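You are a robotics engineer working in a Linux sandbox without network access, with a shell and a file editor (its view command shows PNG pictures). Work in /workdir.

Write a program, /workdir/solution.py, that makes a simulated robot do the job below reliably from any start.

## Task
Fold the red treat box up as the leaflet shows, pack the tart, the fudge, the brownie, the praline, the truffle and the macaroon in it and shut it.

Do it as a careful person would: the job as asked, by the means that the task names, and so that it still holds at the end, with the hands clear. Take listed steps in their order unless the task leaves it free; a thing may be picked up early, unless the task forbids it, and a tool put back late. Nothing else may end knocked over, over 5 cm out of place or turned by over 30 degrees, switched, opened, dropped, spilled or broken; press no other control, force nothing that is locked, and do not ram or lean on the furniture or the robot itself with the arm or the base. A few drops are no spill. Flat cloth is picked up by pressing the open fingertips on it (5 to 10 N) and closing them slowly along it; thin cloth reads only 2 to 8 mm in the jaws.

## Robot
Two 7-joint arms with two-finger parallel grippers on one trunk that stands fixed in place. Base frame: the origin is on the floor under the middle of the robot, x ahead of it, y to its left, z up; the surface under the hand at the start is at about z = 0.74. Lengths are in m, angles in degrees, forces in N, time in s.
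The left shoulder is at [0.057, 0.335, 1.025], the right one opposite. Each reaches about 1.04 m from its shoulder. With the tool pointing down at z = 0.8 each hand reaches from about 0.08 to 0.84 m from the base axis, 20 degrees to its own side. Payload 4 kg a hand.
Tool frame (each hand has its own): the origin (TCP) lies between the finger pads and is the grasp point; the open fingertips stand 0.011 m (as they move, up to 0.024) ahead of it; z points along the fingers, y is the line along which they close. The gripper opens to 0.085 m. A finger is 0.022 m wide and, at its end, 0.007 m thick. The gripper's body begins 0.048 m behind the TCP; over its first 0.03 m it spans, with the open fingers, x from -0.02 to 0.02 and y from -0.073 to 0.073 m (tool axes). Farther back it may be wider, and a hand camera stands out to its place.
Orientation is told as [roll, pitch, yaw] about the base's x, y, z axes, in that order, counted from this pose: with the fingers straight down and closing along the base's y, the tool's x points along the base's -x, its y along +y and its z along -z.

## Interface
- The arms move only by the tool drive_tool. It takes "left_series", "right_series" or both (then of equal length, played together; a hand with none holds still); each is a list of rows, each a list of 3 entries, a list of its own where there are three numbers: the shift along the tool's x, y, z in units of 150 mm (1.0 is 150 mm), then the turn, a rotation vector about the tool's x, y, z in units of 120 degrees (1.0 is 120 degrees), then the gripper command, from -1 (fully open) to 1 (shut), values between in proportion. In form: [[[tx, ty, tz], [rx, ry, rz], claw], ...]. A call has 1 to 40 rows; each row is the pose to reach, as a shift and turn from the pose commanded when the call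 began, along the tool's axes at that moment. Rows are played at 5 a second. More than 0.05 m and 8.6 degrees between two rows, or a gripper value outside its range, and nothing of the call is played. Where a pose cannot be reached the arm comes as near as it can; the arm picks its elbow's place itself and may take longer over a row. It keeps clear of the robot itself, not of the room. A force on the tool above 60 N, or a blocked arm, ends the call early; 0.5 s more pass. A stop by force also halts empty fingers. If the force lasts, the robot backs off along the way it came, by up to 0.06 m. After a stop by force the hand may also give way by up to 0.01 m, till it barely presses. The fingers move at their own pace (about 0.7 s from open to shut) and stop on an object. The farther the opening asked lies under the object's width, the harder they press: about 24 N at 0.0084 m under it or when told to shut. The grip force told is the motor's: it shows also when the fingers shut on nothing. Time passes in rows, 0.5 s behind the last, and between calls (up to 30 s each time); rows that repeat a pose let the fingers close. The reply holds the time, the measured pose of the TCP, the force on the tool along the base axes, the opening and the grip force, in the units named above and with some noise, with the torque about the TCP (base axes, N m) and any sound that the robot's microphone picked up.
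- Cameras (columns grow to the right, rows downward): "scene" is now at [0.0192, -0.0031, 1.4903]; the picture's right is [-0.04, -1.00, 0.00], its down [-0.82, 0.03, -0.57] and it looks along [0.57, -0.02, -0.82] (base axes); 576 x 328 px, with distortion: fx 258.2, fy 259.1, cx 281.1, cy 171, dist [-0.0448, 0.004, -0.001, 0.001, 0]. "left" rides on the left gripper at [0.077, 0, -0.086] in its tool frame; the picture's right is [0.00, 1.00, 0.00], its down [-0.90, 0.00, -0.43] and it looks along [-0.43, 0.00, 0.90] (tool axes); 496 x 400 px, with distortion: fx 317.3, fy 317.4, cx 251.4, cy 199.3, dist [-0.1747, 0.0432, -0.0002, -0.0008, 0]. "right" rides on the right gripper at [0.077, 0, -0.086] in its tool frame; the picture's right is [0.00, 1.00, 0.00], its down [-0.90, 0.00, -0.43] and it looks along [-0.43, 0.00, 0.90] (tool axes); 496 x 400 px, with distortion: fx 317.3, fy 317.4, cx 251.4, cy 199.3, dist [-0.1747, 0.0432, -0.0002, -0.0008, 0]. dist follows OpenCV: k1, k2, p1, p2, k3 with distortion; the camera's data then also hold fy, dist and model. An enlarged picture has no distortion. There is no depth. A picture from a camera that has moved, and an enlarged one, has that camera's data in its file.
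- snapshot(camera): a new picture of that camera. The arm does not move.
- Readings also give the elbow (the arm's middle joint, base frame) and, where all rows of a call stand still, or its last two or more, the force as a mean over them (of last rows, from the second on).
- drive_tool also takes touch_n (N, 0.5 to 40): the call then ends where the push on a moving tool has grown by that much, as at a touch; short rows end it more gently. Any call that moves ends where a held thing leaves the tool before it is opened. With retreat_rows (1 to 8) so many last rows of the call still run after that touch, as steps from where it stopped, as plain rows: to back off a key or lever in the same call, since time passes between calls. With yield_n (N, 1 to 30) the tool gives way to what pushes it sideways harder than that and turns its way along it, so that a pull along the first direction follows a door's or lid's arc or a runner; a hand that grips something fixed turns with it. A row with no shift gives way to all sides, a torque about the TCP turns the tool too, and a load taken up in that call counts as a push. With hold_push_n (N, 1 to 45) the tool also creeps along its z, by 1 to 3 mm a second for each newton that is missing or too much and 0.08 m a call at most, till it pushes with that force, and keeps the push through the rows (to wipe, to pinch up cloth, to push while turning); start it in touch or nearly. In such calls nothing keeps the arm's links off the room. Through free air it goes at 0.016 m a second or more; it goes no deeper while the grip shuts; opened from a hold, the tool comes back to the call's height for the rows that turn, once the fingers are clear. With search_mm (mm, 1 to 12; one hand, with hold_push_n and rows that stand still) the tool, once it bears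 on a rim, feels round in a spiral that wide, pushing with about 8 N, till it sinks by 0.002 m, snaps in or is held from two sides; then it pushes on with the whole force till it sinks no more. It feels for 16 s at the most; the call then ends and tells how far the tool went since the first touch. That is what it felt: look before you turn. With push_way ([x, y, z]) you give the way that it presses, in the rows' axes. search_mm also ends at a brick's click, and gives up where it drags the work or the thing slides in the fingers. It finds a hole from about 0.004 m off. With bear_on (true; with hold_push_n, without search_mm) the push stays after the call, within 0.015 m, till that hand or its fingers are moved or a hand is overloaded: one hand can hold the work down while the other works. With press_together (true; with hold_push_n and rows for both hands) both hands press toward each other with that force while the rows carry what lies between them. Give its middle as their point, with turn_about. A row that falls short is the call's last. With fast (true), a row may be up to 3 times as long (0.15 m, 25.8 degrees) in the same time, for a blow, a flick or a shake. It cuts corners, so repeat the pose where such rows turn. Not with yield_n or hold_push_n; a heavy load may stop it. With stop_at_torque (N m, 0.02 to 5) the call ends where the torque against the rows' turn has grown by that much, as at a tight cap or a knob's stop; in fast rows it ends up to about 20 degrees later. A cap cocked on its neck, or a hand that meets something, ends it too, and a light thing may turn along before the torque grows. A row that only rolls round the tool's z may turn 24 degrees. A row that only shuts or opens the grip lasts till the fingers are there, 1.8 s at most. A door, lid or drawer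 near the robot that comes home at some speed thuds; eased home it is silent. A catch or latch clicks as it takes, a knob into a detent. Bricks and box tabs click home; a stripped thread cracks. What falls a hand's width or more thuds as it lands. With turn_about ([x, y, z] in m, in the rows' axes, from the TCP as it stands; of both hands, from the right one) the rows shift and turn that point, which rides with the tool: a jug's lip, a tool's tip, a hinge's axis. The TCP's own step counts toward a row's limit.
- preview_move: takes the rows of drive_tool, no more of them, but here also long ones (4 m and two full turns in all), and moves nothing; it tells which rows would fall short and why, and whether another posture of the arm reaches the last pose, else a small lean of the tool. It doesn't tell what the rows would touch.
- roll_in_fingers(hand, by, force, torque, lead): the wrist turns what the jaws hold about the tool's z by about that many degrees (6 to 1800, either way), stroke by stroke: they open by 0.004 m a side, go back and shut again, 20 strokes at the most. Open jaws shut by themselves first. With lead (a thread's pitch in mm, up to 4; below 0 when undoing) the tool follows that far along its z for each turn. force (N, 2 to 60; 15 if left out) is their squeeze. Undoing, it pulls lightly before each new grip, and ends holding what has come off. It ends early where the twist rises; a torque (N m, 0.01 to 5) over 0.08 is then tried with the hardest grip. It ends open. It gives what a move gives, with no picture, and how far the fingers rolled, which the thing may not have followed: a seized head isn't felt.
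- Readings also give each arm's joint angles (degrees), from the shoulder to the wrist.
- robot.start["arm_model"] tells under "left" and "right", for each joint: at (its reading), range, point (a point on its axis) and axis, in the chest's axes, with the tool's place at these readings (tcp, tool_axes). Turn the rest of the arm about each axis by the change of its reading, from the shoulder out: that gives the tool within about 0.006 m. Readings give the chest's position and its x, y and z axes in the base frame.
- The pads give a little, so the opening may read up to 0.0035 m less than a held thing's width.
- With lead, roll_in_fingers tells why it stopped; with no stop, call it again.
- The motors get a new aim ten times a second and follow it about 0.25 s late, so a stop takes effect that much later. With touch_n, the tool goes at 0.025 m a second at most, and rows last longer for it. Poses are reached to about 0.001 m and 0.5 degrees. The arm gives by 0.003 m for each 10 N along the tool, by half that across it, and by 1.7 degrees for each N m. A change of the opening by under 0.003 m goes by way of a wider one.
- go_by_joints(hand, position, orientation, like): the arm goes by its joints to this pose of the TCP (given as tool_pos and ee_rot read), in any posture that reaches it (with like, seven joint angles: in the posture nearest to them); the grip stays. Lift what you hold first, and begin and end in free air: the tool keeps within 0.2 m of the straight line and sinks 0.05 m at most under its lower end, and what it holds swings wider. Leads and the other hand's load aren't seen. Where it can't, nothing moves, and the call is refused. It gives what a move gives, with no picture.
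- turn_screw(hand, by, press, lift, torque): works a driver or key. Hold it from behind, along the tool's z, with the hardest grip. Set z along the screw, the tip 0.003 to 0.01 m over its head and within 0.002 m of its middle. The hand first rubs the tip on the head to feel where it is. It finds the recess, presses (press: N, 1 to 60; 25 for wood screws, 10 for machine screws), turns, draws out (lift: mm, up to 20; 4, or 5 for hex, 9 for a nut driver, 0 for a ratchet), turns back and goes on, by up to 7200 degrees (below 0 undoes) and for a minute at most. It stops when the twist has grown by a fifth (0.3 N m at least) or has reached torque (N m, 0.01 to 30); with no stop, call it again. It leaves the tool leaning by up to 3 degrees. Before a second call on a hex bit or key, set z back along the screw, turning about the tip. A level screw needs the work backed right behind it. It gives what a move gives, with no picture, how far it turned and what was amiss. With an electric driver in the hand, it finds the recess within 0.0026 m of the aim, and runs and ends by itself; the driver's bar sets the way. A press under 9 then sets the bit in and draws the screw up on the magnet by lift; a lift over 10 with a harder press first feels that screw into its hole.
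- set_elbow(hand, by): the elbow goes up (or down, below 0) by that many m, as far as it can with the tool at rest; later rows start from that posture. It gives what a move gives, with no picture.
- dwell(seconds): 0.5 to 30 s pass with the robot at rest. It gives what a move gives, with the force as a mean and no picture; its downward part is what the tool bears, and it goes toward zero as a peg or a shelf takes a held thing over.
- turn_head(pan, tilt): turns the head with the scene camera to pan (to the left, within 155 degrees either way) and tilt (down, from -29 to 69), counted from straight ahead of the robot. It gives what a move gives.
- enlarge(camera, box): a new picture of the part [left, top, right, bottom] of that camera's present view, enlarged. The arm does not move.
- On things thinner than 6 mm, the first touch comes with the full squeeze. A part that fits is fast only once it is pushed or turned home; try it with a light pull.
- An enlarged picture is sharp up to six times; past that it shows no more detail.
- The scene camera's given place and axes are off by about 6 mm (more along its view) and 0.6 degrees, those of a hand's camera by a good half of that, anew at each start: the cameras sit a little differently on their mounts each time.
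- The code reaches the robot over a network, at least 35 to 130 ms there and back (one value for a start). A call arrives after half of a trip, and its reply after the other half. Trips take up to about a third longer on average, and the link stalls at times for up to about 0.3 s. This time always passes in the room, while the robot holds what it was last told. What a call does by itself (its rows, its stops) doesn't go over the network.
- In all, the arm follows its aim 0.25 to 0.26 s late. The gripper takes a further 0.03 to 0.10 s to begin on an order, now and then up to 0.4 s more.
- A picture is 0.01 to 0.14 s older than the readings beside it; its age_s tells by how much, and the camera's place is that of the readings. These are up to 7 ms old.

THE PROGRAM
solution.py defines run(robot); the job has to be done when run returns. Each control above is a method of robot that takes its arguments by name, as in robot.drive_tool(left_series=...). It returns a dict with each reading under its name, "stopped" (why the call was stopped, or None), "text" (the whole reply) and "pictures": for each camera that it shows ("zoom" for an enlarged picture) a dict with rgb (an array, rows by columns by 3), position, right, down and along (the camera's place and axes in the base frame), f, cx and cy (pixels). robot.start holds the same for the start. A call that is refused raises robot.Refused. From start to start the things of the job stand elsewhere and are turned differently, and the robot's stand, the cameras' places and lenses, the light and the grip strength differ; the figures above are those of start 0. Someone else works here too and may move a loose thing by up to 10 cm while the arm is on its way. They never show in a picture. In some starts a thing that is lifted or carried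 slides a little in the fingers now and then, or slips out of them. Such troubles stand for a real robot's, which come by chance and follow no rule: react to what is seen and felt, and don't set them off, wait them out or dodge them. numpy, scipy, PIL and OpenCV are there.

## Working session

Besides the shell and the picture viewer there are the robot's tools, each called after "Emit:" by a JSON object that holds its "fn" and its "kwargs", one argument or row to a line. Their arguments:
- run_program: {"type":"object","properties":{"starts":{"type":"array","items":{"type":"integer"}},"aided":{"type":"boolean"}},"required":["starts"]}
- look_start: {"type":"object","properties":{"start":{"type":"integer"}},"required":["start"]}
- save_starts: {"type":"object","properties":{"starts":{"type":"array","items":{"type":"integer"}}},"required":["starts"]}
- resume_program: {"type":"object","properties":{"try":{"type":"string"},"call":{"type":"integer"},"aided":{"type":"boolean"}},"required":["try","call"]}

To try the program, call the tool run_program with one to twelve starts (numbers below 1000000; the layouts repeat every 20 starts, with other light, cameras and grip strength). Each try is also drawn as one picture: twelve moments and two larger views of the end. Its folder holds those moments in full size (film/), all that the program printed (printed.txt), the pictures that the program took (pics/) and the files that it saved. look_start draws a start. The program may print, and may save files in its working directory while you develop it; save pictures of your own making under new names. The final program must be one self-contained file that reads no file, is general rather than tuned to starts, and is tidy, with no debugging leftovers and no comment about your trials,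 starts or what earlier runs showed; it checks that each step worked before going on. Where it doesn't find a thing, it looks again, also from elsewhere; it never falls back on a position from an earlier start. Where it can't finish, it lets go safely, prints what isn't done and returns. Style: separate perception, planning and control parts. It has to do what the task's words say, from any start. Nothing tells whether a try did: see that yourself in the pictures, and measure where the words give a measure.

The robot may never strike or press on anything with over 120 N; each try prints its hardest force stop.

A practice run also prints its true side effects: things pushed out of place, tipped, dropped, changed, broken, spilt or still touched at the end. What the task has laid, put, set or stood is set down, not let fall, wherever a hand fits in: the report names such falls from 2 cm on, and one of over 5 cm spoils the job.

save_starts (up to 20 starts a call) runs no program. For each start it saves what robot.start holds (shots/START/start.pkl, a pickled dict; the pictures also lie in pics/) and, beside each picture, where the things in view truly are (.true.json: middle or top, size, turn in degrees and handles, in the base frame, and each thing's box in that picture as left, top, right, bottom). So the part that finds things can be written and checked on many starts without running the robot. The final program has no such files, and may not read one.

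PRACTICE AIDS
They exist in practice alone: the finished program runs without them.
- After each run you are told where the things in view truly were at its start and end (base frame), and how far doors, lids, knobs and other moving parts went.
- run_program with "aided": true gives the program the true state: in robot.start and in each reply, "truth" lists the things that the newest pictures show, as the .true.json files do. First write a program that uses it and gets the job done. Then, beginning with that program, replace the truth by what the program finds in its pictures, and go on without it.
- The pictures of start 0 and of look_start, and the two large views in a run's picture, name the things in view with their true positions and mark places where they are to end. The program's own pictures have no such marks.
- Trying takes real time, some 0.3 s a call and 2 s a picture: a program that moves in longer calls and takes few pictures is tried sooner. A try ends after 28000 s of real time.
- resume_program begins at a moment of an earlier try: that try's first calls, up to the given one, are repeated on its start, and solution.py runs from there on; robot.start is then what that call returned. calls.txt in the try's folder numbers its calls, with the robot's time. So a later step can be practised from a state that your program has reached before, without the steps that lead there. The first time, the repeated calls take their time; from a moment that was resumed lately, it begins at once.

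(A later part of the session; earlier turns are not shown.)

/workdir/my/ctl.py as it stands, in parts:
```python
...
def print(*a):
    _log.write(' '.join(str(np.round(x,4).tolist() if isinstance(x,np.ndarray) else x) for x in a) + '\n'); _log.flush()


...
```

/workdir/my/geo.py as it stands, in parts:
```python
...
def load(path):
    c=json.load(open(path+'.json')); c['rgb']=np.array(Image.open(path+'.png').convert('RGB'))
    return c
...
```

```bash
cd /workdir && cat my/steps.py my/ctl.py
```

```text
CARD = 0.003
HALF_FINGER = 0.011
def T_of(r): return {t['name'].replace('red treat box ','').replace('red treat ',''):t for t in r['truth']}
SH={'right side':'rs','left side':'ls','right front ear':'rfe','left front ear':'lfe','right back ear':'rbe','left back ear':'lbe','front wall':'fw','wall top':'wt','inner wall':'iw','back wall':'bw','lid':'lid','right lid wing':'rw','left lid wing':'lw','lid flap':'flap'}
class Job:
    def __init__(self, robot):
        self.robot, self.hands = robot, Hands(robot)
        self.locate()

    def locate(self, r=None):
        T = T_of(r or self.hands.reply)
        b = T['box']; yaw = (b['yaw']) % 360 - 180
        self.box = Frame([b['centre'][0], b['centre'][1], 0.74], yaw)
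        self.box = Frame(self.box.point([0, -0.0015, 0]), yaw)

    def sh(self, tag, r=None):
        r = r or self.hands.reply; T = T_of(r); H = self.hands
        s = ' '.join(f"{SH[k]}={t['now']:.0f}" for k, t in sorted(T.items()) if 'now' in t and abs(t['now']) > 1)
        b = T.get('box', {})
        f = lambda v, k=1: ','.join(f'{x*k:.0f}' for x in v)
        print(f"{tag} t{H.reply['time']:.0f} L({f(self.box.local(H.measured('left').tip),1000)})F({f(H.force('left')@self.box.axes)})w{H.width('left')*1000:.0f} R({f(self.box.local(H.measured('right').tip),1000)})F({f(H.force('right')@self.box.axes)})w{H.width('right')*1000:.0f} | {s} | box({f(self.box.local(b['centre'])+[0,-0.0015,0],1000) if b else ''}) {b.get('yaw')} {b.get('tilt')}")

    def look(self, tag, at=(0, 0, 0), size=0.36):
        c = self.robot.start['pictures'].get('scene') if False else None
        if not hasattr(self, 'cam'): self.cam = self.robot.snapshot(camera='scene')['pictures']['scene']
        c = self.cam; d = self.box.point(at) - c['position']; z = d @ c['along']
        u, v = c['cx'] + c['f'] * (d @ c['right']) / z, c['cy'] + c['f'] * (d @ c['down']) / z
        w = c['f'] * size / z / 2; h = w * 0.57
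        r = self.robot.enlarge(camera='scene', box=[int(u - w * 1.3), int(v - h * 1.3), int(u + w * 1.3), int(min(327, v + h * 1.3))])
        self.sh('LOOK ' + tag, r)

    def lift_clear(self, hand, z=0.09):
        a = self.hands.aim[hand]
        return a.moved(UP * max(0, self.box.origin[2] + z - a.tip[2]))

    def hold(self, hand, spot, yaw, lean, force=36):
        H = self.hands
        low = CARD + 0.004 + 0.011 * sind(np.hypot(*lean))
        H.move(**{hand: [self.lift_clear(hand), self.box.pose([*spot, 0.09], yaw, lean), self.box.pose([*spot, low], yaw, lean)]})
        H.move(**{hand: [H.aim[hand]] * 5}, push=-UP * force, bear_on=True)
        self.sh('hold'); self.locate()

    def brace(self, hand, side, force=36):
        """Lean the holding hand's force towards `side` (N, box axes)."""
        H = self.hands
        miss = (self.box.way([*side, 0]) + H.force(hand)) * [1, 1, 0]
        try:
            H.move(**{hand: [H.aim[hand].moved(miss * 0.0006)] * 2}, push=-UP * force, bear_on=True)
        except Failure as e:
            print(e); self.sh('blocked')
            H.move(**{hand: [H.aim[hand]] * 8}, push=-UP * force, bear_on=True)
        self.sh('brace'); self.locate()

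    def pry(self, hand, hinge, out, length, yaw, push=15, top=40):
        """Raise a flat panel by the friction of a fingertip pressed against its edge."""
        H, box = self.hands, self.box
        hinge, out = vec(*hinge, 0), vec(*out, 0)
        start = hinge + out * (length + HALF_FINGER + 0.006)
        H.move(**{hand: [self.lift_clear(hand), box.pose(start + UP * 0.09, yaw), box.pose(start + UP * 0.005, yaw)]})
        H.move(**{hand: [H.aim[hand].moved(-UP * 0.011)]}, touch_n=2.0)
        table = H.aim[hand].tip[2]
        self.sh('touch')
        H.move(**{hand: [H.aim[hand].moved(-UP * d) for d in (0.0005, 0.001, 0.001, 0.001, 0.001, 0.001)]}, push=-box.way(out) * push)
        self.sh(f'press {1000*(H.aim[hand].tip[2]-table):.1f}')
        a = H.aim[hand]
        slack = UP * max(0.0, H.force(hand)[2]) * 0.0003
        arc = [a.moved(slack + box.way(out * length * (cosd(t) - 1) + UP * length * sind(t))) for t in np.linspace(0, top, 7)]
        H.move(**{hand: arc}, push=-box.way(out * cosd(top / 3) + UP * sind(top / 3)) * push)
        self.sh('arc')
        self.locate()

    def fold_point(self, hinge, out, length, t):
        r = length - 0.013
        x, z = (length * cosd(t), max(0.001, length * sind(t) - 0.013)) if t < 90 else (r * cosd(t), r * sind(t))
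        return hinge + out * (x + HALF_FINGER + CARD / 2 * sind(t)) + UP * (z - CARD / 2 * min(0, cosd(t)))

    def crease(self, hand, hinge, out, length, yaw, last, first=15, probe=(), dwell=0):
        H, box = self.hands, self.box
        hinge, out = vec(*hinge, CARD / 2), vec(*out, 0)
        clear = length + HALF_FINGER + 0.004
        a = box.local(H.aim[hand].tip)
        back = a + out * (clear + 0.004 - (a - hinge) @ out)
        way = [box.pose((a + back) / 2, yaw), box.pose(back, yaw), box.pose(back, yaw), box.pose(hinge + out * (clear + 0.004) + UP * 0.012, yaw), box.pose(hinge + out * clear + UP * 0.001, yaw)]
        H.move(**{hand: way[:-1]}); H.move(**{hand: way[-1:]}); self.sh('under')
        way = [box.pose(self.fold_point(hinge, out, length, t), yaw) for t in np.linspace(first, last, 10)]
        H.move(**{hand: way}); self.sh('over')
        for t in probe:
            H.move(**{hand: [box.pose(self.fold_point(hinge, out, length, t), yaw)] * 3}); self.sh(f'over {t}')
            if np.linalg.norm(H.force(hand)) > 28: break
        if dwell: H.reply = self.robot.dwell(seconds=dwell); self.sh('dwell')
        H.move(**{hand: way[-1:-5:-1] + [box.pose(hinge + out * 0.035 + UP * 0.05, yaw), box.pose(hinge + out * 0.04 + UP * 0.075, yaw)]}); self.sh('back')
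        self.locate()

    def ear(self, hand, sx, sy, yaw, lean=(0, 0), last=165, dwell=0, low=0.008, tilt=10):
        H, box = self.hands, self.box
        def at(t, z=low, r=0.042):
            normal = vec(sx * cosd(t), sy * sind(t), 0)
            p = vec(sx * (0.093 - r * sind(t)), sy * (0.094 + r * cosd(t)), z)
            thick = 0.0015 + 0.011 * abs(cosd(t)) + 0.0075 * abs(sind(t))
            return box.pose(p + thick * normal + UP * 0.006 * sind(max(t, 0)), yaw, vec(*lean) + tilt * normal[:2])
        H.move(**{hand: [self.lift_clear(hand), at(-30, 0.09), at(-30)]}); 
        H.move(**{hand: [at(t) for t in np.linspace(-30, 50, 5)[1:]]}); self.sh(f'ear50')
        H.move(**{hand: [at(t) for t in np.linspace(50, last, 7)[1:]]}); self.sh(f'ear')
        if dwell: H.reply = self.robot.dwell(seconds=dwell); self.sh('dwell')
        H.move(**{hand: [at(t) for t in (140, 110, 80, 50)] + [at(50, 0.09)]}); self.sh('ear back')
        self.locate()

    def joints(self):
        r = self.hands.reply
        print('   J', r['left_joint angles'], r['left_elbow'], r['right_joint angles'], r['right_elbow'])

    def let_go(self, hand, z=0.10):
        H = self.hands
        H.move(**{hand: [H.aim[hand].moved(UP * 0.03), self.lift_clear(hand, z)]}, slack=0.06); H.aim[hand] = Pose(H.measured(hand).tip, H.aim[hand].axes, H.aim[hand].opening); self.sh('let go'); self.locate()

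    def pry_front(self, hand, yaw, push=9, top=48):
        H, box = self.hands, self.box
        length = 0.060
        start = vec(0, 0.211 + 0.011 + 0.006, 0); out = vec(0, 1, 0)
        H.move(**{hand: [self.lift_clear(hand), box.pose(start + UP * 0.09, yaw), box.pose(start + UP * 0.005, yaw)]})
        H.move(**{hand: [H.aim[hand].moved(-UP * 0.011)]}, touch_n=2.0); self.sh('touch')
        H.move(**{hand: [H.aim[hand].moved(-UP * d) for d in (0.0005, 0.001, 0.001, 0.001, 0.001, 0.001)]}, push=-box.way(out) * push); self.sh('press')
        a = H.aim[hand]
        arc = [a.moved(box.way(out * length * (cosd(t) - 1) + UP * length * sind(t))) for t in np.linspace(0, top, 7)]
        H.move(**{hand: arc}, push=-box.way(out * cosd(15) + UP * sind(15)) * push); self.sh('arc')
        self.locate(); box = self.box
        a = box.local(H.aim[hand].tip)
        H.move(**{hand: [box.pose([0, a[1] + (0.236 - a[1]) * k, a[2] - d], yaw) for k, d in ((0.33, 0.003), (0.66, 0.006), (1, 0.009), (1, 0.009))]}, slack=0.03)
        H.move(**{hand: [box.pose([0, 0.232, 0.02], yaw), box.pose([0, 0.226, 0.003], yaw)]}); self.sh('under')
        T = T_of(H.reply)
        return sum(T[k]['now'] * w for k, w in (('front wall', 2), ('wall top', 1), ('inner wall', 1)) if k in T) > 10 or not 'front wall' in T

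    def upright(self, hand, sx, y, yaw, lean=(0, 0)):
        H, box = self.hands, self.box
        at = lambda x, z: box.pose([sx * x, y, z], yaw, lean)
        H.move(**{hand: [self.lift_clear(hand), at(0.125, 0.09), at(0.125, 0.035), at(0.108, 0.035), at(0.1015, 0.035), at(0.1015, 0.035)]}); self.sh('upright')
        H.move(**{hand: [at(0.108, 0.035), at(0.12, 0.035), at(0.12, 0.09)]}); self.sh('upright off')

    def raise_front(self, hand, yaw):
        H, box = self.hands, self.box
        def at(t, spin=90, radius=0.108, lag=0.018):
            return box.pose([0, 0.0965 + radius * cosd(t) + 0.012 + (90 - spin) * 0.00006, max(0.003, 0.112 * sind(t) - lag)], yaw + spin)
        H.move(**{hand: [at(t) for t in (11, 15, 20, 26, 32, 40, 48, 56)]}); self.sh('up')
        H.move(**{hand: [at(64, 65, lag=0.022), at(72, 40, lag=0.027), at(79, 15, lag=0.032), at(84, 0, lag=0.036)]}); self.sh('up')

    def roll(self, hand, yaw, r=0.026):
        H, box = self.hands, self.box
        def jaws(inner, outer, z, lean):
            w = max(0.0, outer - inner) / cosd(lean)
            return box.pose([0, (inner + outer) / 2, z - w / 2 * sind(lean)], yaw, (0, lean), opening=w)
        over = []
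        for t in np.linspace(10, 55, 4):
            y = 0.0965 - r * sind(t) + 0.009
            over.append(jaws(y, y, 0.057 + r * cosd(t) + 0.0015 - 0.0025, 20))
        H.move(**{hand: over}); self.sh('over')
        H.move(**{hand: [jaws(0.080, 0.094, 0.071, 20), jaws(0.076, 0.109, 0.070, 20), jaws(0.074, 0.109, 0.067, 20)]}); self.sh('open')
        H.move(**{hand: [jaws(0.073, 0.107, z, 20) for z in (0.063, 0.059)]}); self.sh('flat')
        for i, o, z, l in ((0.073, 0.103, 0.055, 20), (0.073, 0.102, 0.049, 18), (0.073, 0.101, 0.041, 14)):
            H.move(**{hand: [jaws(i, o, z + 0.002, l), jaws(i, o, z, l)]}, slack=0.025); self.sh('down')
        H.move(**{hand: [jaws(0.071, 0.100, 0.033, 9), jaws(0.068, 0.100, 0.025, 4), jaws(0.066, 0.100, 0.019, 0), jaws(0.066, 0.100, 0.016, 0)]}, slack=0.025); self.sh('low')
        H.move(**{hand: [jaws(0.070, 0.0995, 0.011, 0), jaws(0.074, 0.0995, 0.011, 0)]}, slack=0.025); self.sh('low')
        H.move(**{hand: [jaws(0.080, 0.099, 0.011, 0)] + [jaws(0.091, 0.091, 0.012, 0)] * 4}, slack=0.025); self.sh('pinch')
        for k in range(4):
            if H.width(hand) < 0.012: break
            H.move(**{hand: [H.aim[hand].moved(box.way([0, 0.004, 0.002])).opened(0.0)] * 3}, slack=0.025); self.sh('pull')
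        print('grip', H.reply[hand + '_grip_force'])
        for f in (20, 30, 40):
            H.move(**{hand: [H.aim[hand].opened(0.0)] * 6}, push=-UP * f); self.sh('seat')
            print(H.reply[hand + '_grip_force'], [k for k in H.reply if not k.startswith(('left','right'))])
            if T_of(H.reply).get('wall top', {}).get('now', 0) > 84: break
        self.look('pinch', (0, 0.09, 0.03), 0.22)
        H.move(**{hand: [H.aim[hand].moved(UP * 0.015), H.aim[hand].moved(UP * 0.025)]}, slack=0.05); self.sh('eased')
        H.move(**{hand: [H.aim[hand].opened(0.03).moved(UP * 0.01)] * 3}, slack=0.04); self.sh('released')

    def unload(self, hand, rest=1.0):
        H = self.hands
        for _ in range(4):
            f = H.force(hand)
            if np.linalg.norm(f) < 3: break
            H.move(**{hand: [H.aim[hand].moved(f * 0.0006)] * 2}, slack=0.05)
        self.sh('unload')

    def lift_lid(self, hand, top=60):
        H, box = self.hands, self.box
        def at(phi, opening, grip=0.025):
            back = vec(0, -cosd(phi), sind(phi)); flap = vec(0, -cosd(phi + 82), sind(phi + 82))
            return box.pose(vec(0, -0.0965, 0.0015) + back * 0.2385 + flap * (0.047 - grip), 180, (0, phi * 0.85 - 8), opening)
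        H.move(**{hand: [self.lift_clear(hand), at(0, 0.04, -0.04), at(0, 0.04)]}); self.sh('astride')
        H.move(**{hand: [at(0, 0.0)] * 3}); self.sh('pinch')
        H.move(**{hand: [at(p, 0.0) for p in np.linspace(0, top, 7)[1:]]}); self.sh('lifted'); self.joints()
        H.reply = self.robot.dwell(seconds=3); self.sh('dwell')
        H.move(**{hand: [at(p, 0.0) for p in np.linspace(top, top / 2, 4)[1:]]}); self.sh('lowered')
        H.move(**{hand: [at(top / 2, 0.04)] * 3 + [at(top / 2, 0.04, -0.02)]}); self.sh('off')

    def lid_pose(self, phi, rho, lean=-35):
        """Fingertip on the lid's outer face; phi: 0 flat open, 90 upright, 180 shut; rho from the lid's hinge."""
        wall = min(phi, 90)
        hinge = vec(0, -0.0965 - 0.0555 * cosd(wall), 0.0015 + 0.0555 * sind(wall))
        along, normal = vec(0, -cosd(phi), sind(phi)), vec(0, -sind(phi), -cosd(phi))
        axes = self.box.tool(90, (0, lean))
        thick = 0.011 * abs(self.box.way(normal) @ axes[:, 0]) + 0.0015
        return Pose(self.box.point(hinge + along * rho + normal * thick), axes)
import numpy as np
from scipy.spatial.transform import Rotation

UP = np.array([0.0, 0.0, 1.0])
TOOL_DOWN = np.diag([-1.0, 1.0, -1.0])
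MAX_OPENING = 0.085
SHOULDER = {"left": np.array([0.057, 0.335, 1.025]), "right": np.array([0.057, -0.335, 1.025])}
VERBOSE = False
_log = open('log.txt', 'w')
def print(*a):
    _log.write(' '.join(str(np.round(x,4).tolist() if isinstance(x,np.ndarray) else x) for x in a) + '\n'); _log.flush()


def vec(*v):
    return np.array(v, float)


def unit(v):
    return np.asarray(v, float) / np.linalg.norm(v)


def turn(axis, degrees):
    return Rotation.from_rotvec(unit(axis) * np.radians(degrees)).as_matrix()


def cosd(a):
    return np.cos(np.radians(a))


def sind(a):
    return np.sin(np.radians(a))


def tip_reach(opening):
    """How far the fingertips stand ahead of the TCP."""
    return float(np.interp(opening, [0, 0.02, 0.04, 0.06, 0.075, 0.085], [0.024, 0.0236, 0.0222, 0.0188, 0.0148, 0.011]))


class Failure(Exception):
    pass


class Pose:
    """A hand's pose, told by the point midway between its fingertips."""

    def __init__(self, tip, axes, opening=0.0):
        self.tip, self.axes, self.opening = np.asarray(tip, float), axes, opening

    @property
    def tcp(self):
        return self.tip - self.axes[:, 2] * tip_reach(self.opening)

    def moved(self, shift):
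        return Pose(self.tip + shift, self.axes, self.opening)

    def opened(self, opening):
        return Pose(self.tip, self.axes, opening)


class Hands:
    def __init__(self, robot):
        self.robot, self.reply = robot, robot.start
        self.aim = {}
        for hand in SHOULDER:
            w = self.width(hand)
            self.aim[hand] = self.measured(hand, 0.0 if w < 0.012 else min(w, MAX_OPENING))

    def width(self, hand):
        return self.reply[hand + "_gripper_width"]

    def force(self, hand):
        return np.array(self.reply[hand + "_force"])

    def measured(self, hand, opening=None):
        opening = self.aim[hand].opening if opening is None else opening
        axes = Rotation.from_euler("xyz", self.reply[hand + "_ee_rot"], degrees=True).as_matrix() @ TOOL_DOWN
        return Pose(np.array(self.reply[hand + "_tool_pos"]) + axes[:, 2] * tip_reach(opening), axes, opening)

    def _steps(self, hand, way, step):
        a, out = self.aim[hand], []
        for b in way:
            spin = Rotation.from_matrix(a.axes.T @ b.axes).as_rotvec()
            length = max(np.linalg.norm(b.tip - a.tip), np.linalg.norm(b.tcp - a.tcp))
            pure_roll = length < 1e-4 and np.hypot(spin[0], spin[1]) < 1e-4
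            n = max(1, int(np.ceil(max(length / step, np.degrees(np.linalg.norm(spin)) / (22 if pure_roll else 8.3)) - 1e-9)))
            for t in np.arange(1, n + 1) / n:
                out.append(Pose(a.tip + (b.tip - a.tip) * t, a.axes @ Rotation.from_rotvec(spin * t).as_matrix(),
                                a.opening + (b.opening - a.opening) * t))
            a = b
        return out

    def _rows(self, hand, poses):
        a = self.aim[hand]
        return [[(a.axes.T @ (p.tcp - a.tcp) / 0.15).tolist(),
                 (np.degrees(Rotation.from_matrix(a.axes.T @ p.axes).as_rotvec()) / 120).tolist(),
                 float(np.clip(1 - 2 * p.opening / MAX_OPENING, -1, 1))] for p in poses]

    def move(self, step=0.045, push=None, slack=0.015, **options):
        ways = {h: self._steps(h, options.pop(h), step) for h in SHOULDER if h in options}
        count = max(map(len, ways.values()))
        ways = {h: w + w[-1:] * (count - len(w)) for h, w in ways.items()}
        if push is not None:
            options.update(hold_push_n=float(np.linalg.norm(push)),
                           push_way=(self.aim[next(iter(ways))].axes.T @ unit(push)).tolist())
        for i in range(0, count, 40):
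            part = {h: w[i:i + 40] for h, w in ways.items()}
            self.reply = self.robot.drive_tool(**{h + "_series": self._rows(h, w) for h, w in part.items()}, **options)
            stopped = self.reply["stopped"]
            extra = [l for l in self.reply['text'].split('\n') if not l.startswith(('time', 'left', 'right', 'chest', 'head', 'stopped in row'))]
            if extra: print('NOTE', extra)
            for h, w in part.items():
                now = self.measured(h, w[-1].opening)
                miss = np.linalg.norm(now.tip - w[-1].tip)
                free = np.linalg.norm(self.force(h)) < 3.0
                if VERBOSE and free and not stopped: print('   err', h, np.round((now.tip - w[-1].tip) * 1000, 1), np.round(np.degrees(Rotation.from_matrix(now.axes @ w[-1].axes.T).as_rotvec()), 1))
                self.aim[h] = now if stopped else Pose(now.tip, w[-1].axes, now.opening)
                if not stopped and push is None and miss > slack:
                    print(self.reply['text'])
                    raise Failure("the %s hand fell short" % h)
            if stopped:
                if "held thing left" in stopped: print('STOP', stopped)
                elif "touch_n" not in options:
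                    raise Failure(stopped)
                return True
        return False


class Frame:
    """The box's place: origin under the middle of its floor, y towards its front wall."""

    def __init__(self, origin, yaw):
        self.origin, self.yaw, self.axes = np.asarray(origin, float), yaw, turn(UP, yaw)

    def point(self, p):
        return self.origin + self.axes @ np.asarray(p, float)

    def way(self, d):
        return self.axes @ np.asarray(d, float)

    def local(self, p):
        return (np.asarray(p, float) - self.origin) @ self.axes

    def tool(self, yaw, lean=(0, 0)):
        """Tool axes: fingers down, turned by yaw, the wrist leaning by so many degrees towards the box's x and y."""
        tilt = Rotation.from_rotvec(np.radians([-lean[1], lean[0], 0])).as_matrix()
        return self.axes @ tilt @ turn(UP, yaw) @ TOOL_DOWN

    def pose(self, p, yaw, lean=(0, 0), opening=0.0):
        return Pose(self.point(p), self.tool(yaw, lean), opening)
```

```bash
cd /workdir && for f in my/r1.py my/r2.py my/r4.py my/r5.py my/r6.py my/r7.py my/c1.py my/geo.py my/v.py my/p.sh; do echo "=== $f"; cat $f; done; ls my runs | head -100
```

```text
=== my/r1.py
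def run(robot):
    J = Job(robot); H = J.hands
    H.move(**{h: [Pose(H.aim[h].tip, turn(UP, a if h == 'left' else -a) @ H.aim[h].axes, 0.085) for a in (90, 180)] for h in ('left', 'right')})
    J.joints()
    for h in ('left', 'right'):
        H.reply = robot.set_elbow(hand=h, by=0.2); print(H.reply['time'], H.reply['stopped']); J.joints()
    H.move(right=[J.box.pose([-0.165, 0, 0.12], 180)], left=[J.box.pose([0, 0.1, 0.12], 180, (-10, 22))])
    J.hold('left', (0, 0.06), 180, (-10, 22)); J.joints()
    for sx in (-1, 1):
        J.brace('left', (6 * sx, 0))
        J.pry('right', (sx * 0.0915, 0.03), (sx, 0), 0.0545, 180)
        J.crease('right', (sx * 0.0915, -0.04), (sx, 0), 0.0545, 180, 139, probe=(146, 152) if sx < 0 else (146, 152, 158, 164), dwell=6)
    J.joints()
    for sx in (1, -1):
        J.ear('right', sx, -1, 180, dwell=0 if sx>0 else 5)
    J.look('back ears')
=== my/r2.py
def run(robot):
    J = Job(robot); H = J.hands
    J.let_go('left')
    H.move(left=[J.box.pose([0, 0.16, 0.10], 180, (0, 10))])
    J.hold('right', (0, -0.055), 180, (0, -20)); J.locate()
    for sx in (1, -1):
        J.ear('left', sx, 1, 180, lean=(-8, 8) if sx > 0 else (0, 0), last=161)
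        J.upright('left', sx, 0.07, 180, (0, 12))
    J.brace('right', (0, 5)); J.look('f', (0, 0.15, 0), 0.2)
    for yaw, push in ((270, 11), (270, 14)):
        if J.pry_front('left', yaw, push): break
    else: return
    J.raise_front('left', 180); J.look('f', (0, 0.1, 0.04), 0.2)
    J.roll('left', 180)
    H.move(left=[J.lift_clear('left', 0.12), H.aim['left'].moved([0, 0.2, 0.15])])
    J.look('end', (0, 0.05, 0.03), 0.25)
=== my/r4.py
def run(robot):
    J = Job(robot); H = J.hands; box = J.box
    J.sh('start')
    a = box.local(H.aim['left'].tip)
    H.move(left=[box.pose([0.0, 0.093, 0.016], 180, (-15, 0)), box.pose([0.0, 0.093, 0.024], 180, (-40, 0)), box.pose([0.0, 0.093, 0.024], 180, (-40, 0))], slack=0.03); J.sh('lean'); J.joints()
    for f in (12, 25, 38):
        H.move(left=[H.aim['left'].opened(0.0)] * 5, push=-UP * f); J.sh('seat')
        print(H.reply['left_grip_force'], H.reply['left_wrist_torque'])
    J.look('pinch', (0, 0.09, 0.03), 0.22)
    H.move(left=[H.aim['left'].moved(UP * 0.012)] * 2, slack=0.05); J.sh('eased')
    H.move(left=[H.aim['left'].opened(0.03).moved(UP * 0.005)] * 3, slack=0.04); J.sh('released')
    H.move(left=[J.lift_clear('left', 0.12), H.aim['left'].moved([0, 0.2, 0.15])], slack=0.05); J.sh('away')
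    J.look('end', (0, 0.05, 0.03), 0.25)
=== my/r5.py
def run(robot):
    J = Job(robot); H = J.hands; box = J.box
    J.sh('start')
    for sx in (1,):
        J.pry('right', (sx * 0.087, -0.245), (sx, 0), 0.046, 180)
        J.crease('right', (sx * 0.087, -0.29), (sx, 0), 0.046, 180, 135, probe=(142,), dwell=6)
    J.joints()
    J.look('wings', (0, -0.2, 0.03), 0.3)
    H.move(right=[J.box.pose([0.1, -0.33, 0.10], 180), J.box.pose([0, -0.39, 0.09], 90)]); J.joints()
    J.pry('right', (0, -0.335), (0, -1), 0.047, 90); J.joints()
    J.crease('right', (0, -0.335), (0, -1), 0.047, 90, 100, probe=(), dwell=0)
    J.look('flap', (0, -0.2, 0.03), 0.3)
=== my/r6.py
def run(robot):
    J = Job(robot); H = J.hands; box = J.box
    H.move(right=[box.pose([0, -0.33, 0.18], 135, (0, 0)), box.pose([0, -0.38, 0.12], 90, (0, -35)), box.pose([0, -0.36, 0.02], 90, (0, -35))]); J.sh('behind')
    def corner(phi):
        c = vec(0, -0.0965 - 0.2385 * cosd(phi), 0.0015 + 0.2385 * sind(phi))
        return box.pose(c + 0.025 * vec(0, sind(35), -cosd(35)) + 0.0125 * vec(0, -cosd(35), -sind(35)), 90, (0, -35))
    H.move(right=[corner(p) for p in (11, 16, 22, 30)]); J.sh('raise')
    H.move(right=[corner(p) for p in (40, 50, 58)]); J.sh('raise')
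    H.move(right=[J.lid_pose(p, 0.158) for p in (65, 75, 85, 95)]); J.sh('raise')
    H.move(right=[J.lid_pose(p, r) for p, r in ((100, 0.13), (105, 0.10), (110, 0.075), (115, 0.06))]); J.sh('over')
    J.look('lid', (0, -0.05, 0.1), 0.35)
    J.unload('left')
    H.move(left=[box.pose([0, 0.025, 0.03], 180, (0, 15)), box.pose([0, 0.05, 0.075], 180, (0, 25)), box.pose([0, 0.16, 0.075], 180, (0, 25))]); J.sh('L out'); J.locate()
    for p in (125, 135, 145, 155, 160):
        H.move(right=[J.lid_pose(p, 0.06)]); J.sh(f'over {p}')
    J.look('lid', (0, 0, 0.07), 0.3)
=== my/r7.py
def run(robot):
    J = Job(robot); H = J.hands; box = J.box
    H.move(right=[J.lid_pose(p, r) for p, r in ((100, 0.12), (92, 0.158), (80, 0.158), (65, 0.158))]); J.sh('back')
    def corner(phi):
        c = vec(0, -0.0965 - 0.2385 * cosd(phi), 0.0015 + 0.2385 * sind(phi))
        return J.box.pose(c + 0.025 * vec(0, sind(35), -cosd(35)) + 0.0125 * vec(0, -cosd(35), -sind(35)), 90, (0, -35))
    H.move(right=[corner(p) for p in (58, 48, 38, 30)]); J.sh('back')
    J.unload('left'); J.locate(); box = J.box
    H.move(left=[box.pose([0, 0.025, 0.03], 180, (0, 15)), box.pose([0, 0.055, 0.075], 180, (0, 25)), box.pose([0, 0.125, 0.075], 180, (0, 30)), box.pose([0, 0.115, 0.04], 180, (0, 30)), box.pose([0, 0.107, 0.04], 180, (0, 30))]); J.sh('L out')
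    H.move(right=[corner(p) for p in (38, 48, 58)] + [J.lid_pose(p, 0.158) for p in (65, 75, 85)]); J.sh('raise')
    H.move(right=[J.lid_pose(p, r) for p, r in ((95, 0.14), (105, 0.11), (115, 0.085))]); J.sh('over')
    for p, r in ((124, 0.075), (133, 0.07), (142, 0.06), (150, 0.055), (158, 0.05)):
        H.move(right=[J.lid_pose(p, r)] * 2); J.sh(f'over {p}')
    J.look('lid', (0, 0, 0.07), 0.3)
    H.move(left=[box.pose([0, 0.13, 0.045], 180, (0, 25)), box.pose([0, 0.125, 0.066], 180, (0, 25))]); J.sh('L up')
    for y in (0.105, 0.095, 0.087):
        H.move(left=[box.pose([0, y, 0.066], 180, (0, 25))] * 2); J.sh(f'tuck {y}')
    J.look('tuck', (0, 0.03, 0.07), 0.3)
    for p in (164, 168, 172):
        H.move(right=[J.lid_pose(p, 0.05)] * 2); J.sh(f'over {p}')
    H.move(left=[box.pose([0, 0.10, 0.068], 180, (0, 25)), box.pose([0, 0.16, 0.08], 180, (0, 25))]); J.sh('L out')
    H.move(right=[J.lid_pose(174, 0.10), J.lid_pose(180, 0.15), J.lid_pose(181, 0.15)]); J.sh('shut')
    H.reply = robot.dwell(seconds=6); J.sh('dwell')
    H.move(right=[J.lid_pose(175, 0.15), J.lid_pose(170, 0.15), H.aim['right'].moved([0, -0.1, 0.1])]); J.sh('R off')
    H.reply = robot.dwell(seconds=4); J.sh('dwell')
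    J.look('end', (0, 0, 0.05), 0.3)
=== my/c1.py
import pickle
def run(robot):
    H = Hands(robot); keep = []
    b = T_of(robot.start)['box']; box = Frame([*b['centre'][:2], 0.74], b['yaw'] % 360 - 180); base = Frame([0, 0, 0.74], 0)
    def st(tag, r=None):
        b = T_of(r or H.reply).get('box', {})
        log(tag, H.reply['time'], *[f"{h[0]}({fmt(H.aim[h].tip,1000)})F({fmt(H.force(h))})J({fmt(H.reply[h+'_joint angles'])})" for h in SHOULDER], b.get('centre'), b.get('yaw'))
    def shot(*cams):
        for c in cams:
            r = robot.snapshot(camera=c); keep.append((c, r['pictures'][c], r.get('truth'), H.reply[c + '_tool_pos'] if c != 'scene' else None))
    H.move(left=[base.pose([0.40, 0.42, 0.27], 45), base.pose([0.36, 0.52, 0.27], 90)], right=[base.pose([0.40, -0.35, 0.27], -45), base.pose([0.36, -0.58, 0.27], -90)]); st('aside')
    H.call('turn_head', pan=-4, tilt=57); shot('scene')
    r = robot.enlarge(camera='scene', box=[110, 70, 470, 275]); keep.append(('scene', r['pictures']['zoom'], r.get('truth'), None))
    pl, pr = box.point([0, 0.12, 0.21]), box.point([0, -0.2, 0.21])
    H.move(left=[Pose(pl, base.tool(90))], right=[Pose(pr, base.tool(-90))]); st('over'); shot('left', 'right')
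    H.move(left=[Pose(pl, base.tool(180))], right=[Pose(pr, base.tool(180))]); st('rolled')
    for h in SHOULDER: H.call('set_elbow', hand=h, by=0.2)
    st('elbow'); shot('left', 'right')
    pl, pr = box.point([0, 0.15, 0.10]), box.point([0, -0.11, 0.10])
    H.move(left=[Pose(pl, base.tool(180, (-8, 12)))], right=[Pose(pr, base.tool(180, (-8, -12)))]); st('low'); shot('left', 'right')
    pickle.dump(keep, open('views.pkl', 'wb'))
    H.move(**{h: [H.aim[h].at_height(0.74 + 0.014)] for h in SHOULDER})
    for h in SHOULDER: H.touch(h, -UP * 0.015); st('touch ' + h); log(H.aim[h].tip, H.reply['text'][:200].replace('\n', ' '))
    H.press({h: -UP * 10 for h in SHOULDER}); st('press')
    goal = Frame([{0: .51, 1: .55, 7: .39, 16: .46}[min((0, 1, 7, 16), key=lambda s: abs({0: .538, 1: .593, 7: .392, 16: .562}[s] - box.origin[0]))], min(box.origin[1] - 0.02, -0.2), 0.74], 0)
    loc = {h: box.local(H.aim[h].tip) for h in SHOULDER}
    H.move(**{h: [Pose(box.towards(goal, t).point(loc[h]), H.aim[h].axes) for t in np.linspace(0, 1, 11)[1:]] for h in SHOULDER}, slack=0.04); st('dragged'); log(goal.origin)
    H.move(**{h: [H.aim[h].moved(UP * 0.01), H.aim[h].moved(UP * 0.1)] for h in SHOULDER}, slack=0.04); st('up', robot.snapshot(camera='scene'))
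=== my/geo.py
import numpy as np, json, cv2
from PIL import Image
def load(path):
    c=json.load(open(path+'.json')); c['rgb']=np.array(Image.open(path+'.png').convert('RGB'))
    return c
def project(c,P):
    P=np.asarray(P,float)-np.array(c['position'])
    x=P@np.array(c['right']); y=P@np.array(c['down']); z=P@np.array(c['along'])
    z=np.where(z<1e-3,np.nan,z)
    x=x/z;y=y/z
    if c.get('dist') is not None:
        k1,k2,p1,p2,k3=c['dist']; r2=x*x+y*y; f=1+k1*r2+k2*r2*r2+k3*r2**3
        x,y=x*f+2*p1*x*y+p2*(r2+2*x*x),y*f+p1*(r2+2*y*y)+2*p2*x*y
    return np.stack([c['f']*x+c['cx'],c.get('fy',c['f'])*y+c['cy']],-1)
def ortho(c,o,ex,ey,xr,yr,res):
    xs=np.arange(xr[0],xr[1],res); ys=np.arange(yr[0],yr[1],res)
    P=np.array(o)+xs[None,:,None]*np.array(ex)+ys[:,None,None]*np.array(ey)
    uv=np.nan_to_num(project(c,P),nan=-10).astype(np.float32)
    im=cv2.remap(c['rgb'],uv[...,0],uv[...,1],cv2.INTER_CUBIC)
    H,W=c['rgb'].shape[:2]
    ok=(uv[...,0]>1)&(uv[...,0]<W-2)&(uv[...,1]>1)&(uv[...,1]<H-2)
    return im,ok
=== my/v.py
import sys,glob
from PIL import Image
d=sorted(glob.glob('/workdir/runs/*'))[-1]
fs=sorted(f for f in glob.glob(d+'/pics/*.png') if not f.split('/')[-1].startswith('000'))
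if len(sys.argv)>1 and sys.argv[1]=='z': fs=[f for f in fs if 'scene' not in f]; sys.argv.pop(1)
if len(sys.argv)>1: fs=[fs[int(i)] for i in sys.argv[1:]]
ims=[Image.open(f) for f in fs]; n=len(ims); c=min(n,3 if n>4 else 2)
w=max(i.size[0] for i in ims); h=max(i.size[1] for i in ims)
W=Image.new('RGB',(w*c,h*((n+c-1)//c)))
for i,im in enumerate(ims): W.paste(im,((i%c)*w,(i//c)*h))
W.save('/workdir/my/m1.png'); print([f.split('/')[-1] for f in fs])
=== my/p.sh
#!/bin/bash
d=$(ls -d /workdir/runs/* | sort | tail -1); echo $d; date
f=$(find $d -name log.txt | head -1)
cut -c1-${1:-260} $f | grep -v "^left_\|^right_\|^chest\|^head\|^time:"
my:
blank.png
c1.py
ctl.py
e1.py
e2.py
e3.py
e4.py
e5.py
geo.py
lib.py
m1.png
m2.png
mk.sh
o1.py
p.sh
r1.py
r2.py
r3.py
r4.py
r5.py
r6.py
r7.py
steps.py
t1.py
t2.py
v.py

runs:
002_start1
003_start17
004_start17
005_start17
006_start17
007_start17
008_start17
009_start17
010_start17
011_start17
012_start17
013_start17
014_start17
015_start17
016_start17
017_start17
018_start17
019_start17
020_start17
021_start17
022_start17
023_start17
024_start17
025_start17
026_start17
027_start17
028_start17
029_start17
030_start17
031_start17
032_start17
033_start17
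034_start17
035_start17
036_start17
037_start17
038_start0
038_start1
038_start16
038_start7
```

View /workdir/start0/pics/000_scene.png

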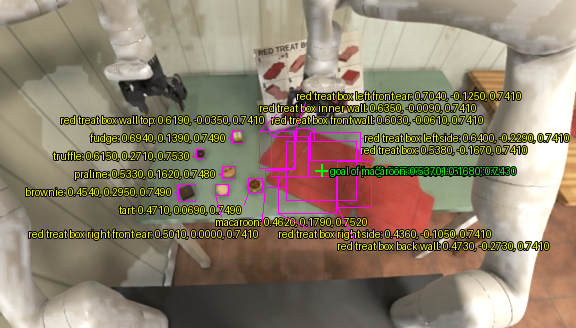

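```bash
cd /workdir && cat my/o1.py && python3 my/o1.py && ls shots/0 shots/0/* && python3 -c "
import json,pickle
d=json.load(open([f for f in __import__('glob').glob('shots/0/**/*scene*.true.json',recursive=True)][0])); print(json.dumps(d)[:3000])
s=pickle.load(open('shots/0/start.pkl','rb')); print(s.keys()); print(json.dumps(s['arm_model'])[:3000])
"
```

```text
import sys; sys.path.insert(0,'my')
from geo import *
ims=[]
for s in range(20):
    c=load(f'shots/{s}/pics/000_scene')
    im,ok=ortho(c,(0,0,.74),(0,-1,0),(-1,0,0),(-.7,.9),(-1.05,-.05),.004)
    im=np.ascontiguousarray(im)
    for x in (.2,.4,.6,.8): cv2.line(im,(0,int((1.05-x)/.004)),(6,int((1.05-x)/.004)),(255,255,0),1)
    for y in (-.6,-.4,-.2,0,.2,.4): cv2.line(im,(int((.7-y)/.004),0),(int((.7-y)/.004),6),(255,255,0),1)
    cv2.putText(im,str(s),(10,22),0,.7,(0,255,255),2); ims.append(im)
W=np.vstack([np.hstack(ims[i*4:i*4+4]) for i in range(5)])
Image.fromarray(W).save('my/m1.png'); print(W.shape)
(1250, 1600, 3)
shots/0/start.pkl

shots/0:
pics
start.pkl

shots/0/pics:
000_left.json
000_left.png
000_left.true.json
000_right.json
000_right.png
000_right.true.json
000_scene.json
000_scene.png
000_scene.true.json
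{"time_s": 0.0, "things": [{"name": "red treat box", "centre": [0.538, -0.167, 0.741], "size": [0.183, 0.193, 0.003], "yaw": 148.0, "tilt": 0, "foot_top_z": [0.74, 0.743], "box": [286, 141, 356, 200]}, {"name": "tart", "centre": [0.471, 0.069, 0.749], "size": [0.048, 0.047, 0.018], "yaw": 100.0, "tilt": 0, "foot_top_z": [0.74, 0.758], "box": [248, 178, 262, 192]}, {"name": "red treat box inside", "top": [0.537, -0.168, 0.743], "size": [0.156, 0.156], "yaw": 148.0}, {"name": "fudge", "centre": [0.694, 0.139, 0.749], "size": [0.048, 0.034, 0.018], "yaw": 10.0, "tilt": 0, "foot_top_z": [0.74, 0.758], "box": [232, 130, 243, 143]}, {"name": "brownie", "centre": [0.454, 0.295, 0.749], "size": [0.042, 0.042, 0.018], "yaw": 28.0, "tilt": 0, "foot_top_z": [0.74, 0.758], "box": [178, 184, 195, 201]}, {"name": "praline", "centre": [0.533, 0.162, 0.748], "size": [0.048, 0.047, 0.017], "yaw": 84.0, "tilt": 0, "foot_top_z": [0.74, 0.757], "box": [222, 166, 235, 178]}, {"name": "truffle", "centre": [0.615, 0.271, 0.753], "size": [0.033, 0.032, 0.026], "yaw": 146.0, "tilt": 0, "foot_top_z": [0.74, 0.766], "box": [196, 149, 205, 158]}, {"name": "macaroon", "centre": [0.462, 0.179, 0.752], "size": [0.041, 0.04, 0.025], "yaw": 62.0, "tilt": 0, "foot_top_z": [0.74, 0.765], "box": [215, 184, 228, 195]}, {"name": "red treat box front wall", "centre": [0.603, -0.061, 0.741], "moves": "turns", "axis": [0.85, -0.52, 0.0], "pivot": [0.589, -0.085, 0.741], "now": -0.0, "shut_open": [90.0, 0.0], "box": [271, 136, 308, 176]}, {"name": "red treat box right side", "centre": [0.436, -0.105, 0.741], "moves": "turns", "axis": [0.52, 0.85, 0.0], "pivot": [0.46, -0.119, 0.741], "now": 0.0, "shut_open": [90.0, 0.0], "box": [278, 176, 336, 213]}, {"name": "red treat box right front ear", "centre": [0.501, 0.0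, 0.741], "handles": [[0.516, 0.017, 0.741]], "moves": "turns", "axis": [0.85, -0.52, 0.0], "pivot": [0.485, -0.025, 0.741], "now": -0.0, "shut_open": [90.0, 0.0], "box": [265, 170, 286, 187]}, {"name": "red treat box wall top", "centre": [0.619, -0.035, 0.741], "moves": "turns", "axis": [0.85, -0.52, 0.0], "pivot": [0.617, -0.038, 0.741], "now": -0.0, "shut_open": [90.0, 0.0], "box": [271, 136, 295, 169]}, {"name": "red treat box inner wall", "centre": [0.635, -0.009, 0.741], "handles": [[0.645, 0.008, 0.741]], "moves": "turns", "axis": [0.85, -0.52, 0.0], "pivot": [0.621, -0.032, 0.741], "now": -0.0, "shut_open": [90.0, 0.0], "box": [259, 131, 294, 168]}, {"name": "red treat box left side", "centre": [0.64, -0.229, 0.741], "moves": "turns", "axis": [-0.52, -0.85, 0.0], "pivot": [0.616, -0.215, 0.741], "now": -0.0, "shut_open": [90.0, 0.0], "box": [310, 132, 360, 160]}, {"name": "red treat box back wall", "centre": [0.473, -0.273, 0.741], "moves": "turns", "axis": [-0.85, 0.52, 0.0], "pivot": [0.488, -0.249, 0.741], "now": -0.0, "shut_open": [90.0, 0.0], "box": [337, 161, 371, 207]}, {"name": "red treat box left front ear", "centre": [0.704, -0.125, 0.741], "handles": [[0.706, -
dict_keys(['stopped', 'text', 'time', 'left_tool_pos', 'left_ee_rot', 'left_force', 'left_wrist_torque', 'left_gripper_width', 'left_grip_force', 'left_joint angles', 'left_elbow', 'right_tool_pos', 'right_ee_rot', 'right_force', 'right_wrist_torque', 'right_gripper_width', 'right_grip_force', 'right_joint angles', 'right_elbow', 'chest position', 'chest axes', 'head pan, tilt', 'pictures', 'arm_model'])
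{"left": {"at": [-30.66, 38.98, -70.18, 76.58, 36.32, 88.45, 144.41], "range": [[-175.0, 175.0], [-126.0, 126.0], [-175.0, 175.0], [2.0, 145.0], [-175.0, 175.0], [-117.0, 117.0], [-175.0, 175.0]], "point": [[0.06, 0.33, -0.1284], [0.0573, 0.3346, 0.0], [0.1679, 0.4076, 0.1635], [0.2788, 0.4708, 0.3308], [0.4453, 0.3453, 0.329], [0.5313, 0.2835, 0.3261], [0.5312, 0.2834, 0.1586]], "axis": [[0.0, 0.0, -1.0], [-0.5099, 0.8602, 0.0], [0.5411, 0.3208, 0.7773], [0.4562, 0.6646, -0.5918], [0.8127, -0.582, -0.0271], [0.5822, 0.813, 0.0003], [0.0001, 0.0003, -1.0]], "slides": [false, false, false, false, false, false, false], "tcp": [0.5312, 0.2834, 0.0166], "tool_axes": [[-1.0, 0.0003, -0.0001], [0.0003, 1.0, 0.0003], [0.0001, 0.0003, -1.0]]}, "right": {"at": [5.65, 35.27, -34.81, 73.32, 19.77, 77.27, 140.22], "range": [[-175.0, 175.0], [-126.0, 126.0], [-175.0, 175.0], [2.0, 145.0], [-175.0, 175.0], [-117.0, 117.0], [-175.0, 175.0]], "point": [[0.06, -0.33, -0.1284], [0.0605, -0.3353, 0.0], [0.182, -0.3297, 0.1718], [0.2995, -0.3128, 0.3456], [0.4523, -0.1779, 0.3019], [0.5317, -0.1117, 0.2787], [0.5317, -0.1116, 0.1112]], "axis": [[0.0, 0.0, 1.0], [-0.0985, 0.9951, 0.0], [-0.5746, -0.0569, -0.8165], [-0.5447, 0.7711, 0.3296], [-0.7501, -0.6238, 0.2197], [-0.6395, 0.7688, -0.0004], [-0.0008, -0.0001, 1.0]], "slides": [false, false, false, false, false, false, false], "tcp": [0.5318, -0.1115, -0.0308], "tool_axes": [[-1.0, 0.0005, -0.0008], [0.0005, 1.0, 0.0001], [0.0008, 0.0001, -1.0]]}}
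```

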